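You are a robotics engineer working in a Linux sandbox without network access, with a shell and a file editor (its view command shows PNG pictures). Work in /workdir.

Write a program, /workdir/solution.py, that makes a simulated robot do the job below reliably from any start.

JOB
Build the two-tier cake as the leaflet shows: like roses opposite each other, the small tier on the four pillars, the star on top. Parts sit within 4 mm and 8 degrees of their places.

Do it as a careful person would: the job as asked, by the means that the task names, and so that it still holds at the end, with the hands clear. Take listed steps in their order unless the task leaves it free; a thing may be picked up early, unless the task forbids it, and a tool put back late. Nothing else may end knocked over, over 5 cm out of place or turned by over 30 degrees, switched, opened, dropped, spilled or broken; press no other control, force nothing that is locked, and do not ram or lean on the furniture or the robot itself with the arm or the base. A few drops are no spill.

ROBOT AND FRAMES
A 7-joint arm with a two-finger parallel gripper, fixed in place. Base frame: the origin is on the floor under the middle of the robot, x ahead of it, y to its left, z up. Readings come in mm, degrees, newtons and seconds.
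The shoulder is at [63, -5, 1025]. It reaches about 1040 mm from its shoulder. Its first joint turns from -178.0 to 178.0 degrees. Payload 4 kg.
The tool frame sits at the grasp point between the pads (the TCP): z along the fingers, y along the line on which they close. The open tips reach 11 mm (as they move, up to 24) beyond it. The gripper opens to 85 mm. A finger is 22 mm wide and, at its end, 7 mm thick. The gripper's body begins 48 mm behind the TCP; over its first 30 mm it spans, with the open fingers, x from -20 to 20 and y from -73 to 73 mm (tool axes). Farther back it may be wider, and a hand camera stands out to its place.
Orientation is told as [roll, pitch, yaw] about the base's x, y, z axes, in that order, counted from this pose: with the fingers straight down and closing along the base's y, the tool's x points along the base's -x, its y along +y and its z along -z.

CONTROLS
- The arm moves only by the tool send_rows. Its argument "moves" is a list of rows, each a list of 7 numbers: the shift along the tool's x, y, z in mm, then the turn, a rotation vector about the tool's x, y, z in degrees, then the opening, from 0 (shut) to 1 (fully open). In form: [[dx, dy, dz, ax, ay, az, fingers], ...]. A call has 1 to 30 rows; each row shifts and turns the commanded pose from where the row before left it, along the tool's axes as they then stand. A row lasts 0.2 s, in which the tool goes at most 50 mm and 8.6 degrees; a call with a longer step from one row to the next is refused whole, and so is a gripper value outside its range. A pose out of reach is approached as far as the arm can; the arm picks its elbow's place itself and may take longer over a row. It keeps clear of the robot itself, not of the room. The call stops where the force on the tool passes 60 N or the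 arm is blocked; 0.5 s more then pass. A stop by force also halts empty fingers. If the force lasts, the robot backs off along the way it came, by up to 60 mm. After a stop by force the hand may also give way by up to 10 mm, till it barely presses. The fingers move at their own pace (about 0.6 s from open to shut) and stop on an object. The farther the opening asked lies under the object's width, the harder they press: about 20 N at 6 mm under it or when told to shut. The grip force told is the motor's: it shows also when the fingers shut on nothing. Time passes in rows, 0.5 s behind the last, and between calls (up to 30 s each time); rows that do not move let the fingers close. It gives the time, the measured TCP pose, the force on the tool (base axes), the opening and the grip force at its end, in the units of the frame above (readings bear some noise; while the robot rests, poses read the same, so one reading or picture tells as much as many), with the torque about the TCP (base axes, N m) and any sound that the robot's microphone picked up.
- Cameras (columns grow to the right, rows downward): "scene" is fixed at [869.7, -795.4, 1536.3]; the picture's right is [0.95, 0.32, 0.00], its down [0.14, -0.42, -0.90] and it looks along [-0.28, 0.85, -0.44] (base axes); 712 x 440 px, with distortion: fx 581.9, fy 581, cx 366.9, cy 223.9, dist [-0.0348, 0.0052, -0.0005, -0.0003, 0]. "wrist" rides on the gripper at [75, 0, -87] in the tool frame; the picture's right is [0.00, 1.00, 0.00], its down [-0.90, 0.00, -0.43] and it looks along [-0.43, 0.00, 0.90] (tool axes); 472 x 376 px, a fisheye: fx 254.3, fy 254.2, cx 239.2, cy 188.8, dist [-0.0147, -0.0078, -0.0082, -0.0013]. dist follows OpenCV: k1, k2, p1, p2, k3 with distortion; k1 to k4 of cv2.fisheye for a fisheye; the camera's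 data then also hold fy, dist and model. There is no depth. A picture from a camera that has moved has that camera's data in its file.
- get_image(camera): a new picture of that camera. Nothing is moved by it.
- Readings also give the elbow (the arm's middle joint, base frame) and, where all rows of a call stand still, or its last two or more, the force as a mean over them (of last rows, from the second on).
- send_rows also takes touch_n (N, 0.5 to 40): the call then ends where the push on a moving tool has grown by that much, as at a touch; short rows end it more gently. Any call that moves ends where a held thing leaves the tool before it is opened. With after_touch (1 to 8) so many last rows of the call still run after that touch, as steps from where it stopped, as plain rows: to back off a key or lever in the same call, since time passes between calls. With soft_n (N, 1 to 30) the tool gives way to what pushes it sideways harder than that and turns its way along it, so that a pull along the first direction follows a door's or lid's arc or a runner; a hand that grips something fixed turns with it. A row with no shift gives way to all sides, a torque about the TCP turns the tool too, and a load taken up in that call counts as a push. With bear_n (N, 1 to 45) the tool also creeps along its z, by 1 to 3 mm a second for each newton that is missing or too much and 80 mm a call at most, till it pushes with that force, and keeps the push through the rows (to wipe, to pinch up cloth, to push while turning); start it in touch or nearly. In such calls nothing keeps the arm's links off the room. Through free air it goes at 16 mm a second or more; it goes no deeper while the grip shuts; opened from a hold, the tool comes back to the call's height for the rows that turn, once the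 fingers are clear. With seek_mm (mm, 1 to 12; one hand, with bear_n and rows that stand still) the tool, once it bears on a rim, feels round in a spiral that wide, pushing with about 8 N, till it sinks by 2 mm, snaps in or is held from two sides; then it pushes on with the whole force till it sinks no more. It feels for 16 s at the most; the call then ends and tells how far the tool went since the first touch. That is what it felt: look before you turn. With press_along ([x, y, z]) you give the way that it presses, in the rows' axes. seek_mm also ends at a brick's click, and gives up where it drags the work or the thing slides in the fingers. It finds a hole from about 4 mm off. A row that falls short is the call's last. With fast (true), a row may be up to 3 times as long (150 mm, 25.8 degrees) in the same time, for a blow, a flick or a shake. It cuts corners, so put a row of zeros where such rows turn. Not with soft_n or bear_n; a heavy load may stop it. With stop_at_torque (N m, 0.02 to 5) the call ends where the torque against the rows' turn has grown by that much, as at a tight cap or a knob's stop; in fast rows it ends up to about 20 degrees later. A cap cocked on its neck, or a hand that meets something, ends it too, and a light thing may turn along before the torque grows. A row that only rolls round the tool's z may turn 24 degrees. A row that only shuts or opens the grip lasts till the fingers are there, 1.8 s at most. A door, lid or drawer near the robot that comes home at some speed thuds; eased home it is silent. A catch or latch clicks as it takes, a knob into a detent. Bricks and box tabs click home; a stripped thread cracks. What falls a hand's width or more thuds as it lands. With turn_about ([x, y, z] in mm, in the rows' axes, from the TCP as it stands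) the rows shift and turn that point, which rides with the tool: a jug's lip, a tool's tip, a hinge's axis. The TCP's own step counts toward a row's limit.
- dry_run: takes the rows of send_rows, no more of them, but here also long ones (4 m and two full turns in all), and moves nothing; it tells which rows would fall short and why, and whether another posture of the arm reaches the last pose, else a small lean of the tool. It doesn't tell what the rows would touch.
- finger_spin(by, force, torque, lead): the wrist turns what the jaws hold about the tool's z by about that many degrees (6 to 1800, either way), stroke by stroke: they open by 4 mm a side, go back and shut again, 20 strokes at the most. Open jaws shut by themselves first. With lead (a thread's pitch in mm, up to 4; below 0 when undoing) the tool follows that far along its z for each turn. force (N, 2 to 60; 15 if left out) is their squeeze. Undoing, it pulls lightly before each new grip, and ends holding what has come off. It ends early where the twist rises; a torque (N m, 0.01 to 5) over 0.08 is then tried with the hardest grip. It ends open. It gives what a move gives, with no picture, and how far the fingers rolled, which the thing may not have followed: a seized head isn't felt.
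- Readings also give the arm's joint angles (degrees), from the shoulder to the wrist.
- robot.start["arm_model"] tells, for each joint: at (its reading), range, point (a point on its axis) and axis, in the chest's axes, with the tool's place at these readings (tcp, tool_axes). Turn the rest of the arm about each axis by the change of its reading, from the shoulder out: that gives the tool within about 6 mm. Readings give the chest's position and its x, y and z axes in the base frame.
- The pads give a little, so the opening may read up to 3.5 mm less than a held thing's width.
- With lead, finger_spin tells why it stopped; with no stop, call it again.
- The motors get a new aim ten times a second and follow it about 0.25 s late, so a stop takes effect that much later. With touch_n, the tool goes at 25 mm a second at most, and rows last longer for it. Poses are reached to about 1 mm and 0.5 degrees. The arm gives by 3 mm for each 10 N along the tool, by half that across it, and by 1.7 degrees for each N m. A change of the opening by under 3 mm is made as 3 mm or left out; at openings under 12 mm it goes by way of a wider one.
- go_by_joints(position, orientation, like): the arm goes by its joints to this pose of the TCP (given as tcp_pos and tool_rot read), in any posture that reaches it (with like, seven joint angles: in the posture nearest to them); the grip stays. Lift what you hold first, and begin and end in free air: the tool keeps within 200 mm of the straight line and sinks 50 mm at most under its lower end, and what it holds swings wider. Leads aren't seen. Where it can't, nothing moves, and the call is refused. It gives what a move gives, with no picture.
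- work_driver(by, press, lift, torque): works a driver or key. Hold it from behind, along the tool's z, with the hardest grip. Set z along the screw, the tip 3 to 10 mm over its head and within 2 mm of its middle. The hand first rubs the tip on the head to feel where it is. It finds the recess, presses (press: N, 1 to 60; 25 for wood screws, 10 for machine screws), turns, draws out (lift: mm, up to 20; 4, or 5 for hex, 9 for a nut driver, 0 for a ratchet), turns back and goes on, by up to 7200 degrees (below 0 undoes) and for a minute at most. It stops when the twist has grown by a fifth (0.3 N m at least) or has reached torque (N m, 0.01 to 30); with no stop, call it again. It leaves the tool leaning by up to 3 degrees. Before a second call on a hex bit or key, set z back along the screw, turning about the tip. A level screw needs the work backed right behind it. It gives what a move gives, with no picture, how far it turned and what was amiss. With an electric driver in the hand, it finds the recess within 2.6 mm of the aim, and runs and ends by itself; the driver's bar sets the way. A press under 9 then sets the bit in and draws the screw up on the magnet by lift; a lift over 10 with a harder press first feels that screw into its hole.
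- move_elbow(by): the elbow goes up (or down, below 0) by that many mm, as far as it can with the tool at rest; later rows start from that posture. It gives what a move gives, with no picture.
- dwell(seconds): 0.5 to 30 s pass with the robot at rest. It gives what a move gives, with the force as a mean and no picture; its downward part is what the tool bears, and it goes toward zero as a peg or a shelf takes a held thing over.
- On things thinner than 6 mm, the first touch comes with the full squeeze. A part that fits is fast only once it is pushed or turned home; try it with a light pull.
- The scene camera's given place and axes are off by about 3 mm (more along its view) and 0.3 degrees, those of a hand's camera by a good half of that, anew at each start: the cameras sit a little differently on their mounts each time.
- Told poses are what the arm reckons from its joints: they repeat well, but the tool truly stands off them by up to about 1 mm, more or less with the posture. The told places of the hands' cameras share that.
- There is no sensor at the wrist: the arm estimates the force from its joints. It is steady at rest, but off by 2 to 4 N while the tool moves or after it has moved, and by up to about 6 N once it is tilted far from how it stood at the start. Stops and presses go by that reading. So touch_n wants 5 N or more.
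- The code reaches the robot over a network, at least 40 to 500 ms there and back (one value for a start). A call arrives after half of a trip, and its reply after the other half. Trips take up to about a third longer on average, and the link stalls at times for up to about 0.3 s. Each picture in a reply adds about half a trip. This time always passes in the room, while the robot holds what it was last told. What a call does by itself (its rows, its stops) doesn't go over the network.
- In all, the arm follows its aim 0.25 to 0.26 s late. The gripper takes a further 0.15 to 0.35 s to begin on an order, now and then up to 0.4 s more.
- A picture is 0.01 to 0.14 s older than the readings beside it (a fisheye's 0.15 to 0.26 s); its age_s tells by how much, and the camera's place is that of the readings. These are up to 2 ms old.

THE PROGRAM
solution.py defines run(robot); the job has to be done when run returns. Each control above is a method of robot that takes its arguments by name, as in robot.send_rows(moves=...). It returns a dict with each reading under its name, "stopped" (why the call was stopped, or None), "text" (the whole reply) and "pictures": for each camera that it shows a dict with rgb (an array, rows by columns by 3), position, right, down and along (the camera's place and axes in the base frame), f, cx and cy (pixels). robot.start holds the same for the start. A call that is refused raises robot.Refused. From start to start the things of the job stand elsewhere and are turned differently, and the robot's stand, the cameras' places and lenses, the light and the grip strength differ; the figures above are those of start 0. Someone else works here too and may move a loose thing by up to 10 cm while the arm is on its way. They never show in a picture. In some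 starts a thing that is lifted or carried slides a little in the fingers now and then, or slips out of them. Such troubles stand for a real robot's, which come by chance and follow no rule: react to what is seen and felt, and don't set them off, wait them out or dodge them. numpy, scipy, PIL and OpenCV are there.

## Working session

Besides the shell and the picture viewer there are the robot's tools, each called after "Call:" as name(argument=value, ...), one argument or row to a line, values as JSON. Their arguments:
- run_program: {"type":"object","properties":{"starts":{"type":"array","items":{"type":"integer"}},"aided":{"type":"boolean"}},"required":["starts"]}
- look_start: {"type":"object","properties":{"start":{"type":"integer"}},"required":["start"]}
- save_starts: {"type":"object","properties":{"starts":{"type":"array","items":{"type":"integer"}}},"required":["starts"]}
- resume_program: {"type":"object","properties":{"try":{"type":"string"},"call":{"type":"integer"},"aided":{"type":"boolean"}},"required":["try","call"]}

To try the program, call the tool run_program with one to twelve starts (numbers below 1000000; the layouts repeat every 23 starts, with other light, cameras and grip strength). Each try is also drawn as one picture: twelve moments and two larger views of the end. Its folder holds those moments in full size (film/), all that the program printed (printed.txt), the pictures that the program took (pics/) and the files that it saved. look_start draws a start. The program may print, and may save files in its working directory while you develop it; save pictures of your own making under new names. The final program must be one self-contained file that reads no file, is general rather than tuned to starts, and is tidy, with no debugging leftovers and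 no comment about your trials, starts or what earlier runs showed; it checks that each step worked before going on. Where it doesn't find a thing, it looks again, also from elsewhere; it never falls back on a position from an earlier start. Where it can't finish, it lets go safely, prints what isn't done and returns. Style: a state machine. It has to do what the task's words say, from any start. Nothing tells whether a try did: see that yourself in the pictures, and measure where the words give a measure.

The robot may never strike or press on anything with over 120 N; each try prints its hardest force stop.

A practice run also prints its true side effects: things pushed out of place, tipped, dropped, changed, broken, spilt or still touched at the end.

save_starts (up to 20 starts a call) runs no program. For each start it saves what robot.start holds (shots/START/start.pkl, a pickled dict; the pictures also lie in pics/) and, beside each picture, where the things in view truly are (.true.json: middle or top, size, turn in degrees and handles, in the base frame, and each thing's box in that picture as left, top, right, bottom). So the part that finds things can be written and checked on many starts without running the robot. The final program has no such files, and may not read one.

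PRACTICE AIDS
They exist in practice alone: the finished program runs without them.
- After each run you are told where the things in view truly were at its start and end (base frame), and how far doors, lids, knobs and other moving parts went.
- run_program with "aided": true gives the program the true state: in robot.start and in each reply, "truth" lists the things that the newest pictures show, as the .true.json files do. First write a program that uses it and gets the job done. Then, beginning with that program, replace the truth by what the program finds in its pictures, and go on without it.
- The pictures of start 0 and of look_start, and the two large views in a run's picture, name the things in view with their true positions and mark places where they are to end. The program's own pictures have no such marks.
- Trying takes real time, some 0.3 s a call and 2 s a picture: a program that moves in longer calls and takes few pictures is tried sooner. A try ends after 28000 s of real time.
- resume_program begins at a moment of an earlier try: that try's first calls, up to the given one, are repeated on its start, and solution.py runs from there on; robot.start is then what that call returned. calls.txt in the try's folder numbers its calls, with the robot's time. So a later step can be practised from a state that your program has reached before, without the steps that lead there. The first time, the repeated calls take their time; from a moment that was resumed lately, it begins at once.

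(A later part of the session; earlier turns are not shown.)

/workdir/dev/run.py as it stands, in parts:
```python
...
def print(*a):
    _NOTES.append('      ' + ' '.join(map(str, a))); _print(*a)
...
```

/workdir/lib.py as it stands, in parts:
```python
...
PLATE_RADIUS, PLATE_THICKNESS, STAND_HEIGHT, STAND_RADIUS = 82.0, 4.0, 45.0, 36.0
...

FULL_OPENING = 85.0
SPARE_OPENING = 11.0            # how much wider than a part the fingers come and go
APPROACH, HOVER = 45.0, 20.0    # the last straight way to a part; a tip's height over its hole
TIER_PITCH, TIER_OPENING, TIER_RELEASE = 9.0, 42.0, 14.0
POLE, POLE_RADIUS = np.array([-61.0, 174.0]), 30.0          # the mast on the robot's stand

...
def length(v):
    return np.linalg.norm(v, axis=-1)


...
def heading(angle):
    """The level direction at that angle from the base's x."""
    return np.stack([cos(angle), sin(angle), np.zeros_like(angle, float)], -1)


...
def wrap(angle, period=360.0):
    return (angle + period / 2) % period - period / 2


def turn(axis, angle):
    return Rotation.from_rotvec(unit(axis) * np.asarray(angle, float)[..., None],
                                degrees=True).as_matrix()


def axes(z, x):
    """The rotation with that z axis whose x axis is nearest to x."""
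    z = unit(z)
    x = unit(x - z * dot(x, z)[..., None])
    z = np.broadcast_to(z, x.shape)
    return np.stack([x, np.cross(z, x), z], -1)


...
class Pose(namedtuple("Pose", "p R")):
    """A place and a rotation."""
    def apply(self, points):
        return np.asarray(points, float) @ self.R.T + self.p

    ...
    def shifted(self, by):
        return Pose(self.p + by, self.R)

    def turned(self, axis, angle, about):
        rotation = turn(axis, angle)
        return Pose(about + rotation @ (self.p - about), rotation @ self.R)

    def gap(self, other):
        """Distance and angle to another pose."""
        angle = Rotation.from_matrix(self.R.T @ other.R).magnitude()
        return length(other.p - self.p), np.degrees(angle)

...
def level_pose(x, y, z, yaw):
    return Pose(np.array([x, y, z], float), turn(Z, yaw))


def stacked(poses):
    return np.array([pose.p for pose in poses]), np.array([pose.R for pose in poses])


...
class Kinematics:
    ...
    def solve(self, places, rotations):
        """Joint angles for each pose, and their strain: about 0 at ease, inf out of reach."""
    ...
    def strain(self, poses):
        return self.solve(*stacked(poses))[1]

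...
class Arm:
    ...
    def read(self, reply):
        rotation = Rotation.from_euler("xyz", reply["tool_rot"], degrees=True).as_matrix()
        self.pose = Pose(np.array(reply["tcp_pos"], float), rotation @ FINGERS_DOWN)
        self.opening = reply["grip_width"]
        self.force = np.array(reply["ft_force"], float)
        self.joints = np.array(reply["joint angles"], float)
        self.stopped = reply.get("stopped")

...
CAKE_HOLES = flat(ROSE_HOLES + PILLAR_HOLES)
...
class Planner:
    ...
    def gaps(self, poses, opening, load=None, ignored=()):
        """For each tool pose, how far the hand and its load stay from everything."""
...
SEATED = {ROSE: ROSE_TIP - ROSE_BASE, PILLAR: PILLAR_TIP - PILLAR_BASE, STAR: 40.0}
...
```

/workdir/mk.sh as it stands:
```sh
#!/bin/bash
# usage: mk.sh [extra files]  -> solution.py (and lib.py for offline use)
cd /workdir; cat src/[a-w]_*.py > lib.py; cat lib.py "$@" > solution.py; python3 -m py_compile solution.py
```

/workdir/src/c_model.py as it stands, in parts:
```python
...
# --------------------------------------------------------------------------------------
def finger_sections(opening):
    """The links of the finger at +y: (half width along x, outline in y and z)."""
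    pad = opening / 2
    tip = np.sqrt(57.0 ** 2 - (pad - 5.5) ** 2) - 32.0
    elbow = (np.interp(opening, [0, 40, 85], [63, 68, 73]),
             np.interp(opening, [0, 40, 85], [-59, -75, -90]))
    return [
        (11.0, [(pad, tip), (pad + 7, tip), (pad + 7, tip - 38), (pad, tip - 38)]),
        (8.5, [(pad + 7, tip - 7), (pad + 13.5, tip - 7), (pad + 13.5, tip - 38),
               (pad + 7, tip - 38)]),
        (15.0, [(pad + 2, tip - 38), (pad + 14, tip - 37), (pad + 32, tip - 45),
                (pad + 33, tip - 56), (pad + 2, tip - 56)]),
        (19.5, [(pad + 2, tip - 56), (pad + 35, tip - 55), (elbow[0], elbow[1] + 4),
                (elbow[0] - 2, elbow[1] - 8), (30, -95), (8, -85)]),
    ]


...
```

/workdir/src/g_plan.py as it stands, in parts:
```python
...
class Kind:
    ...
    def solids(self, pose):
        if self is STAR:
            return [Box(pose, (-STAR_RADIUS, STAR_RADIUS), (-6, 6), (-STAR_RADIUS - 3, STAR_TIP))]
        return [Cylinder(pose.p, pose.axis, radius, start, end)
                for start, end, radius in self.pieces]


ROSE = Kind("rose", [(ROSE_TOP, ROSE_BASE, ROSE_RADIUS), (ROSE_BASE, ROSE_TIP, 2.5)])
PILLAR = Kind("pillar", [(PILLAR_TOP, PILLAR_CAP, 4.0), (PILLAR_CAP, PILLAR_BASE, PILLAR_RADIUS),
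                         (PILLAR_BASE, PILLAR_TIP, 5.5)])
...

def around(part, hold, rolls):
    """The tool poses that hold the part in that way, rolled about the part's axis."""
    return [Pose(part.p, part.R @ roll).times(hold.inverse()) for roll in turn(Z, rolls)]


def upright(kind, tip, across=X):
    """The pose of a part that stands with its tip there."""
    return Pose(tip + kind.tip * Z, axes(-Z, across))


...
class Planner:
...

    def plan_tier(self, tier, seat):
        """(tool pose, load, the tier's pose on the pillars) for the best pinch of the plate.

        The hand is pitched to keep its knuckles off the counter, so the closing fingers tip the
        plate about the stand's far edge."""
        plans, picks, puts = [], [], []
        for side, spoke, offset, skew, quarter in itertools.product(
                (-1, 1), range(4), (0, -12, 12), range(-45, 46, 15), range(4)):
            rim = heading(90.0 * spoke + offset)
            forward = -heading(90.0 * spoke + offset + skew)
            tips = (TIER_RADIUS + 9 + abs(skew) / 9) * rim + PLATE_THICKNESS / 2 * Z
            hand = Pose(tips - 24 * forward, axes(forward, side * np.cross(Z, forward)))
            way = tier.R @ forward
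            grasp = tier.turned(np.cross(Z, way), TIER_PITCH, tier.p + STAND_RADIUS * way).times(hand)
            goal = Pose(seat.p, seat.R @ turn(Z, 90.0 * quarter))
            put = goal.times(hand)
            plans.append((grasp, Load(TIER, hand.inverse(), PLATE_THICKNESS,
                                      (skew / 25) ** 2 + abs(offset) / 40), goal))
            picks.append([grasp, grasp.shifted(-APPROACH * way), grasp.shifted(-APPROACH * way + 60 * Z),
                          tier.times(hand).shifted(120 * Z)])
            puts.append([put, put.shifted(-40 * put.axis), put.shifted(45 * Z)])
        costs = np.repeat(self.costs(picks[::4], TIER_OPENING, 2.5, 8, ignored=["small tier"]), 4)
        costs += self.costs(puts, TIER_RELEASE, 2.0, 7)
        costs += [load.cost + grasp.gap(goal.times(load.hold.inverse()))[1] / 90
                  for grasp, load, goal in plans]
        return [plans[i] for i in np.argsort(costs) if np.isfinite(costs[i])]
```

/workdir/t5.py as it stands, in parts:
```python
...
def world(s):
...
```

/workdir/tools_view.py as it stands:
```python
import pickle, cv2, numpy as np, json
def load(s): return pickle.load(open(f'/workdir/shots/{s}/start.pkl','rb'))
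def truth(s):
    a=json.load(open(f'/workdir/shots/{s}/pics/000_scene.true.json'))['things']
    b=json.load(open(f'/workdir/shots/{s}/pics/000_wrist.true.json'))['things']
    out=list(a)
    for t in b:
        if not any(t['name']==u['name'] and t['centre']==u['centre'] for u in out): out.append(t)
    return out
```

```bash
cd /workdir && python3 - <<'EOF'
import re
p='src/g_plan.py'; s=open(p).read()
i=s.index('    def plan_tier(')
s=s[:i]+'''    def plan_tier(self, tier, seat):
        """(wedge, the tier's pose on the pillars) for each way to carry it, the best first."""
        wedges = [Wedge(90.0 * spoke + offset, side) for spoke in range(4)
                  for offset in (0, -8, 8, -15, 15, -21, 21) for side in (-1, 1)]
        wide, closed, lifted = WEDGE_STAGES[0], WEDGE_STAGES[-4], WEDGE_STAGES[-1]
        start = [wedge.tool(tier, *wide) for wedge in wedges]
        costs = self.costs([[tool, tool.shifted(-APPROACH * tool.axis),
                             tool.shifted(-APPROACH * tool.axis + 40 * Z)] for tool in start],
                           wide[0], 2.0, 8, ignored=["small tier"])
        costs += self.costs([[wedge.tool(tier, *closed), wedge.tool(tier, *lifted).shifted(130 * Z)]
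                             for wedge in wedges], closed[0], 2.0, 8, ignored=["small tier"])
        plans = [(wedge, Pose(seat.p, seat.R @ turn(Z, 90.0 * quarter)))
                 for wedge in wedges for quarter in range(4)]
        ends = [wedge.tool(goal, WEDGE_RELEASE, -1.0, 0.0) for wedge, goal in plans]
        costs = np.repeat(costs, 4) + self.costs(
            [[tool, tool.shifted(-40 * tool.axis), tool.shifted(65 * Z)] for tool in ends],
            WEDGE_RELEASE, 1.5, 6)
        costs += [tool.gap(end)[1] / 90 for tool, end in zip(np.repeat(start, 4, axis=0), ends)]
        return [plans[i] for i in np.argsort(costs) if np.isfinite(costs[i])], np.sort(costs)
'''
s=s.replace("for tool, end in zip(np.repeat(start, 4, axis=0), ends)]","for tool, end in zip((tool for tool in start for _ in range(4)), ends)]")
s=s.replace('''def around(part, hold, rolls):''','''# The small tier bears no squeeze, so its plate is only wedged: it lies on the lower fingertip
# and levers against the upper pad. The fingers close while they lie parallel to the plate,
# which meanwhile tips about the stand's far edge. Stages: opening, plate's tilt, hand's pitch.
WEDGE_REACH, WEDGE_GAP, WEDGE_RELEASE, WEDGE_DROOP = 53.0, 6.5, 14.0, 13.0
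WEDGE_STAGES = [(66.0, -2.0, 0.0), (50.0, 3.0, 0.0), (36.0, 4.0, 2.0), (24.0, 5.5, 4.0),
                (13.0, 6.5, 7.0), (WEDGE_GAP, 10.0, 4.0), (WEDGE_GAP, 12.5, 0.0),
                (WEDGE_GAP, 15.0, -2.0)]


class Wedge(namedtuple("Wedge", "angle side")):
    """A hold on the plate from that angle in the tier's frame, the camera on that side."""

    def way(self, tier):
        return -tier.R @ heading(np.float64(self.angle))

    def tipped(self, tier, tilt, edge=STAND_RADIUS):
        """The level tier, raised on the hand's side about an edge that far beyond its middle."""
        way = self.way(tier)
        return tier.turned(np.cross(Z, way), tilt, tier.p + edge * way)

    def tool(self, tier, opening, tilt, pitch, edge=STAND_RADIUS):
        """The tool pose whose lower fingertip bears the tipped plate."""
        way, tipped = self.way(tier), self.tipped(tier, tilt, edge)
        left = np.cross(Z, way)
        forward, up = turn(left, pitch) @ way, turn(left, pitch) @ Z
        return Pose(tipped.p - WEDGE_REACH * self.way(tipped) - finger_tip(opening) * forward
                    + opening / 2 * up, axes(forward, self.side * left))


def around(part, hold, rolls):''')
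open(p,'w').write(s)
p='src/c_model.py'; s=open(p).read()
s=s.replace('''def finger_sections(opening):''','''def finger_tip(opening):
    """How far the fingertips reach beyond the TCP."""
    return np.sqrt(57.0 ** 2 - (opening / 2 - 5.5) ** 2) - 32.0


def finger_sections(opening):''').replace('''    pad = opening / 2
    tip = np.sqrt(57.0 ** 2 - (pad - 5.5) ** 2) - 32.0
''','''    pad, tip = opening / 2, finger_tip(opening)
''')
open(p,'w').write(s)
EOF
./mk.sh; cat > t7.py <<'EOF'
from t5 import *
for s in map(int,sys.argv[1:]) if len(sys.argv)>1 else range(23):
    P,B,cake,tier,R=world(s); t0=time.time()
    for k in list(P.things):
        if k[0] in 'rp' and k!='rack': del P.things[k]
    P.things['small tier']=P.things.pop('tier')
    for i,h in enumerate(cake.apply(CAKE_HOLES)):
        k=ROSE if i<4 else PILLAR
        P.things['s%d'%i]=k.solids(upright(k,h-SEATED[k]*Z))
    plans,c=P.plan_tier(tier,cake.shifted(48*Z))
    print(s,len(plans),[(w.angle,w.side,round(wrap(g.yaw+45)),round(x,1)) for (w,g),x in zip(plans[:3],c)],sorted({w.angle for w,g in plans}))
EOF
python3 t7.py
```

```text
0 0 [] []
1 2 [(255.0, 1, 90, np.float64(4.4)), (249.0, 1, 90, np.float64(5.2))] [249.0, 255.0]
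2 0 [] []
3 4 [(262.0, 1, 86, np.float64(4.2)), (255.0, 1, 86, np.float64(4.3)), (249.0, 1, 86, np.float64(4.9))] [249.0, 255.0, 262.0]
4 0 [] []
5 0 [] []
6 0 [] []
7 0 [] []
8 0 [] []
9 1 [(249.0, 1, 84, np.float64(3.9))] [249.0]
10 4 [(278.0, -1, 91, np.float64(5.4)), (278.0, 1, 91, np.float64(5.5)), (249.0, 1, 1, np.float64(5.7))] [249.0, 278.0]
11 0 [] []
12 0 [] []
13 0 [] []
14 2 [(255.0, 1, 87, np.float64(3.5)), (249.0, 1, 87, np.float64(3.9))] [249.0, 255.0]
15 1 [(262.0, -1, 103, np.float64(6.6))] [262.0]
16 0 [] []
17 0 [] []
18 1 [(249.0, 1, 91, np.float64(7.5))] [249.0]
19 0 [] []
20 1 [(270.0, -1, 93, np.float64(3.9))] [270.0]
21 0 [] []
22 0 [] []
```

```bash
cd /workdir && cat > t8.py <<'EOF'
from t5 import *
A=np.arange(0,360,10.)
print('      '+''.join('%d'%(a//100) for a in A)); print('      '+''.join('%d'%(a//10%10) for a in A))
for s in map(int,sys.argv[1:]) if len(sys.argv)>1 else range(23):
    P,B,cake,tier,R=world(s); t0=time.time()
    for k in list(P.things):
        if k[0] in 'rp' and k!='rack': del P.things[k]
    del P.things['tier']
    for i,h in enumerate(cake.apply(CAKE_HOLES)):
        k=ROSE if i<4 else PILLAR
        P.things['s%d'%i]=k.solids(upright(k,h-SEATED[k]*Z))
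    rows=[]
    for T,st,back in ((tier,WEDGE_STAGES[0],45),(Pose(cake.p+48*Z,B.R),(14,-1,0),35)):
      for side in (-1,1):
        row=''
        for a in A:
            t=Wedge(a,side).tool(T,*st); ps=[t,t.shifted(-back*t.axis),t.shifted(60*Z)]
            k=P.kinematics.strain(ps).max(); g=P.gaps(ps,st[0],ignored=['s%d'%i for i in range(8)]).min()
            row+='#' if g<2 else '.' if not np.isfinite(k) else '%d'%min(k,9)
        rows.append(row)
    print('%2d    '%s+'  '.join(rows))
EOF
python3 t8.py
```

```text
      000000000011111111112222222222333333
      012345678901234567890123456789012345
 0    ############....................1###  ############....................10##  #..############...1000001.....000###  #...############..1000001.....0000##
 1    ############.............111...#####  ############.............111.....###  ##1..#########..........1.......00##  ##2..#########..........1.......000#
 2    ############....................####  ############.....................###  #...##########.....111101......000##  ##..###########....111101......0000#
 3    ############.............111...#####  ############.............111.....###  ##...#########........1.........00##  ##...#########........1.........000#
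 4    ############...........11........###  ############...........11........0##  #..############..100000.......000###  #...############.100000.......0000##
 5    ############............1111....####  ############............1111.....###  #0..##########.........1........00##  ##..###########........1........000#
 6    ############....................####  ############....................10##  #...##########....1000001.....0000##  #...###########...1000001.....00000#
 7    ############............11......####  ############............11.......###  #...##########...211111........000##  ##..###########..111111........0000#
 8    ############...........11.......####  ############...........11........###  ##...#########..1000001.......0000##  ##...#########..1000001.......00000#
 9    ############............111......###  ############............111.......##  #..############.....1111.......00###  #...############....1111.......000##
10    ############.............111.....###  ############.............111......##  #0.############.......1111......0###  #1..############......1111......00##
11    ############...........11000....####  ############...........11000......##  #01.###########........1........00##  #01.###########........1........00##
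12    ############....................1###  ############....................10##  #..############...1000000.....000###  #...############..1000000.....0000##
13    ############.............11.....####  ############.............11......###  ##...#########.....11111.......000##  ##...#########.....11111.......0000#
14    ############............111.....####  ############............111......###  #1..##########........1.........00##  #1..###########.......1.........000#
15    ############............111......###  ############............111.......##  #1.############......111.......00###  #2..############.....111.......000##
16    ############.............1.......###  ############.............1.......0##  #..############...100001......000###  #...############..100001......0000##
17    ############....................####  ############.....................###  #1..##########......1.1001.....000##  #2..###########.....1.1001.....0000#
18    ############.............1......####  ############.............1.......0##  #...###########...110000......0000##  #...###########...110000......0000##
19    ############...........1101.....####  ############...........1101.......##  #1..##########..................00##  #1..###########.................00##
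20    ############............1111....####  ############............1111......##  00.############.......1.2.......00##  00..############......1.2.......00##
21    ############....................1###  ############....................10##  #..############...1000000.....000###  #...############..1000000.....0000##
22    ############....................####  ############....................10##  #...###########...100000......0000##  #...###########...100000......00000#
```

```bash
cd /workdir && cat > t9.py <<'EOF'
from t5 import *
P,B,cake,tier,R=world(0); K=P.kinematics
print(K.limit,K.upper,K.fore,K.hand,K.shoulder, load(0)['arm_model']['range'])
lim=K.limit.copy(); K.limit=lim+1000
for s in (0,2):
  P,B,cake,tier,R=world(s); K=P.kinematics; K.limit=lim+1000
  for a in range(120,360,15):
    t=Wedge(a,1).tool(tier,*WEDGE_STAGES[0]); q,st=K.solve(*stacked([t])); w=t.p-K.hand*t.axis
    print(s,a,q[0].round(),st,w.round(),length(w-K.shoulder).round(),length(w[:2]-POLE).round())
EOF
python3 t9.py
```

```text
[175. 126. 175. 145. 175. 117. 175.] 420.8004396385537 314.4539075921939 309.5038933519254 [  60.1   -0.1 1024.7] [[-175.0, 175.0], [-126.0, 126.0], [-175.0, 175.0], [2.0, 145.0], [-175.0, 175.0], [-117.0, 117.0], [-175.0, 175.0]]
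0 120 [ 71.  96.   1.   0.  -9. 173. -60.] [inf] [354. 870. 925.] 924.0 810.0
0 135 [ 78.  96.   0.   0.  63. 166. -27.] [inf] [255. 883. 925.] 910.0 776.0
0 150 [ -96.  -97.   18.    0. -124.  158.  -17.] [inf] [157. 870. 925.] 881.0 729.0
0 165 [-90. -97.  -4.   0. -98. 149. -13.] [inf] [ 65. 832. 925.] 838.0 670.0
0 180 [ -85.  -97.   26.    0. -125.  140.  -11.] [inf] [-14. 772. 925.] 782.0 599.0
0 195 [ 98.  86. -15.  29.  84. 131. -32.] [1.1] [-74. 693. 925.] 713.0 519.0
0 210 [ 93.  77. -31.  62.  89. 128. -53.] [0.9] [-112.  601.  925.] 633.0 430.0
0 225 [ 92.  70. -32.  85.  90. 122. -66.] [0.9] [-125.  503.  925.] 545.0 335.0
0 240 [ 92.  66. -32. 106.  95. 119. -77.] [0.8] [-112.  404.  925.] 450.0 236.0
0 255 [ 90.  66. -32. 125. 105. 119. -88.] [0.7] [-74. 312. 925.] 354.0 139.0
0 270 [ 140.   76.   42.  141.  121.   61. -134.] [inf] [-14. 234. 925.] 265.0 76.0
0 285 [  88.   75.    0.  153.  141.  131. -117.] [0.7] [ 65. 173. 925.] 200.0 126.0
0 300 [  54.   76.   -0.  154. -149.  136.  -67.] [0.5] [157. 135. 925.] 194.0 221.0
0 315 [  32.   65.   -0.  144. -119.  105.  -65.] [0.] [255. 122. 925.] 251.0 321.0
0 330 [  25.   60.    0.  128. -100.   91.  -83.] [0.] [354. 135. 925.] 338.0 417.0
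0 345 [  24.   60.   -0.  109.  -84.   91. -101.] [0.] [446. 173. 925.] 434.0 507.0
2 120 [  77.   96.  -33.    0.   26.  174. -106.] [inf] [283. 940. 925.] 971.0 840.0
2 135 [ 83.  96.  90.   0. -26. 171. -39.] [inf] [184. 953. 925.] 966.0 817.0
2 150 [-92. -96. -14.   0. -96. 162. -20.] [inf] [ 86. 940. 925.] 946.0 780.0
2 165 [ 94.  96.  -0.   0.  -0. 153. -14.] [inf] [ -6. 902. 925.] 910.0 730.0
2 180 [-80. -97.  -0.   0. -99. 144. -11.] [inf] [-85. 842. 925.] 860.0 668.0
2 195 [-75. -97. -10.   0. -87. 135. -10.] [inf] [-145.  763.  925.] 796.0 595.0
2 210 [117.  91.  44.  23.  35. 114. -19.] [inf] [-183.  671.  925.] 721.0 512.0
2 225 [ 96.  81. -45.  61. 110. 133. -46.] [1.7] [-196.  573.  925.] 635.0 421.0
2 240 [ 92.  75. -46.  86. 110. 130. -59.] [1.4] [-183.  474.  925.] 542.0 324.0
2 255 [ 88.  73. -46. 107. 115. 129. -68.] [1.2] [-145.  382.  925.] 445.0 225.0
2 270 [ 92.  66. -32. 125. 119. 118. -82.] [0.9] [-85. 304. 925.] 351.0 132.0
2 285 [ 138.   76.   43.  140.  134.   73. -137.] [inf] [ -6. 243. 925.] 271.0 89.0
2 300 [ 83.  68.  -0. 148. 170. 126. -96.] [0.2] [ 86. 205. 925.] 230.0 150.0
2 315 [  57.   66.    0.  144. -143.  114.  -73.] [0.1] [184. 192. 925.] 250.0 246.0
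2 330 [  43.   60.   -0.  131. -117.   95.  -80.] [0.] [283. 205. 925.] 319.0 345.0
2 345 [ 38.  60.  -0. 114. -98.  89. -96.] [0.] [375. 243. 925.] 410.0 441.0
```

View /workdir/start0/pics/000_scene.png

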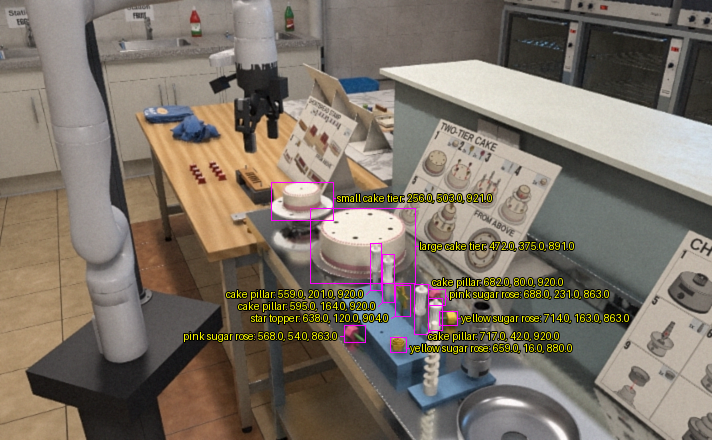

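```bash
cd /workdir && python3 - <<'EOF'
p='src/g_plan.py'; s=open(p).read()
i=s.index('class Wedge('); j=s.index('def around(')
s=s[:i]+'''class Wedge(namedtuple("Wedge", "angle offset side")):
    """A hold on the plate from that angle in the tier's frame, that far off the tier's middle."""

    @property
    def overhang(self):
        """How far the fingertip's nearest point passes the tier's middle."""
        return self.offset - np.clip(self.offset, -FINGER_WIDTH / 2, FINGER_WIDTH / 2)

    def way(self, tier):
        """From the point that bears the plate to the tier's middle."""
        return -tier.R @ heading(self.angle - np.degrees(np.arcsin(self.overhang / WEDGE_REACH)))

    def tipped(self, tier, tilt, edge=STAND_RADIUS):
        """The level tier, raised on the hand's side about an edge that far beyond its middle."""
        way = self.way(tier)
        return tier.turned(np.cross(Z, way), tilt, tier.p + edge * way)

    def tool(self, tier, opening, tilt, pitch, edge=STAND_RADIUS):
        """The tool pose whose lower fingertip bears the tipped plate."""
        tipped, pitched = self.tipped(tier, tilt, edge), turn(np.cross(Z, self.way(tier)), pitch)
        forward, up = -pitched @ tier.R @ heading(np.float64(self.angle)), pitched @ Z
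        left = np.cross(up, forward)
        return Pose(tipped.p - WEDGE_REACH * self.way(tipped) + (self.offset - self.overhang) * left
                    - finger_tip(opening) * forward + opening / 2 * up, axes(forward, self.side * left))


'''+s[j:]
s=s.replace('''        wedges = [Wedge(90.0 * spoke + offset, side) for spoke in range(4)
                  for offset in (0, -8, 8, -15, 15, -21, 21) for side in (-1, 1)]
''','''        wedges = [Wedge(angle, offset, side) for angle in np.arange(0.0, 360.0, 5.0)
                  for offset in (0, -8, 8, -16, 16, -24, 24, -32, 32) for side in (-1, 1)]
''')
s=s.replace('''        plans = [(wedge, Pose(seat.p, seat.R @ turn(Z, 90.0 * quarter)))
                 for wedge in wedges for quarter in range(4)]
''','''        costs += [(wedge.offset / 16) ** 2 for wedge in wedges]
        wedges, start, costs = zip(*[entry for entry in zip(wedges, start, costs) if np.isfinite(entry[2])])
        plans = [(wedge, Pose(seat.p, seat.R @ turn(Z, 90.0 * quarter)))
                 for wedge in wedges for quarter in range(4)]
''')
open(p,'w').write(s)
p='src/a_head.py'; s=open(p).read()
s=s.replace("FULL_OPENING = 85.0\n","FULL_OPENING, FINGER_WIDTH = 85.0, 22.0\n").replace("TIER_PITCH, TIER_OPENING, TIER_RELEASE = 9.0, 42.0, 14.0\n","")
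open(p,'w').write(s)
EOF
./mk.sh; sed -i 's/    print(s,len.*/    print(s,len(plans),[(int(w.angle),w.offset,w.side,round(wrap(g.yaw+45)),float(round(x,1))) for (w,g),x in zip(plans[:4],c)],"t%.1f"%(time.time()-t0))/' t7.py; python3 - <<'EOF'
from lib import *
T=level_pose(0,0,0,0)
for off in (0,8,30,-30):
    w=Wedge(270.,off,1); t=w.tool(T,6.5,0,0); c=t.apply([[x,0,finger_tip(6.5)] for x in np.linspace(-11,11,23)]); print(off,t.p.round(1),length(c[:,:2]).min())
EOF
python3 t7.py
```

```text
0 [ -0.  -78.    3.2] 53.0
8 [ -8.  -78.    3.2] 53.0
30 [-30.  -74.4   3.2] 53.0
-30 [ 30.  -74.4   3.2] 52.99999999999999
0 7 [(330, -8, 1, 4, 2.3), (325, -16, 1, 4, 2.4), (325, -24, 1, 4, 3.6), (320, -24, 1, 4, 4.2)] t1.0
1 9 [(255, 0, 1, 90, 4.4), (250, 0, 1, 90, 4.9), (250, -8, 1, 90, 5.0), (250, -16, 1, 90, 5.6)] t1.3
2 0 [] t1.0
3 27 [(260, 0, 1, 86, 4.1), (255, 0, 1, 86, 4.3), (260, -8, 1, 86, 4.4), (260, 8, 1, 86, 4.4)] t1.2
4 13 [(330, -16, 1, -2, 2.9), (330, -8, 1, -2, 3.3), (240, -16, 1, 88, 5.1), (330, -24, 1, -2, 5.3)] t1.2
5 6 [(240, -16, 1, 96, 5.3), (240, -8, 1, 96, 5.9), (235, -16, 1, 96, 6.2), (240, -24, 1, 96, 6.4)] t1.3
6 2 [(320, -24, 1, 4, 4.3), (320, -24, 1, -86, 6.2)] t1.0
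7 11 [(240, -16, 1, 97, 5.1), (240, -8, 1, 97, 5.6), (235, -16, 1, 97, 5.7), (250, 0, 1, -83, 6.3)] t1.2
8 20 [(245, -8, 1, 90, 4.8), (240, -16, -1, 90, 5.2), (240, -16, 1, 90, 5.2), (245, -8, -1, 90, 5.4)] t1.2
9 33 [(250, 0, 1, 84, 3.6), (245, -8, 1, 84, 4.0), (245, -16, 1, 84, 4.7), (240, -16, 1, 84, 4.9)] t1.4
10 26 [(335, -8, 1, -89, 4.4), (275, 0, -1, 91, 4.8), (275, 0, 1, 91, 4.9), (275, 8, -1, 91, 5.0)] t1.3
11 22 [(245, -8, 1, 92, 3.4), (240, -16, 1, 92, 4.5), (240, -8, 1, 92, 5.2), (275, 16, -1, 92, 5.3)] t1.5
12 14 [(330, -16, 1, 1, 2.0), (330, -8, 1, 1, 2.2), (325, -16, 1, 1, 2.4), (325, -24, 1, 1, 3.5)] t1.1
13 3 [(245, -8, 1, 97, 5.2), (245, -16, 1, 97, 5.9), (240, -32, 1, 97, 9.2)] t1.2
14 32 [(255, 0, 1, 87, 3.5), (250, 0, 1, 87, 3.7), (250, -8, 1, 87, 3.8), (245, -8, 1, 87, 4.1)] t1.3
15 8 [(265, 8, -1, 103, 5.9), (265, 16, -1, 103, 6.5), (260, -16, -1, 103, 6.9), (260, -24, -1, 103, 7.4)] t1.3
16 3 [(330, -8, 1, 3, 3.0), (325, -24, 1, 3, 4.6), (325, -32, 1, 3, 6.1)] t1.1
17 0 [] t1.1
18 4 [(245, -8, 1, 91, 5.2), (245, -16, 1, 91, 6.0), (240, -24, 1, 91, 7.4), (240, -32, 1, 91, 9.1)] t1.1
19 20 [(245, -8, 1, 93, 4.2), (240, -16, 1, 93, 4.2), (240, -8, 1, 93, 4.8), (235, -16, 1, 93, 5.1)] t1.4
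20 17 [(270, 0, -1, 93, 3.9), (270, 8, -1, 93, 4.3), (270, -8, -1, 93, 4.6), (270, -8, 1, 93, 4.7)] t1.5
21 17 [(330, -16, 1, -3, 2.0), (335, -8, 1, -3, 2.2), (330, -8, 1, -3, 2.3), (325, -16, 1, -3, 2.3)] t1.2
22 6 [(325, -16, 1, -13, 4.1), (320, -24, 1, -13, 4.3), (325, -16, 1, -103, 5.6), (320, -24, 1, -103, 6.6)] t1.1
```

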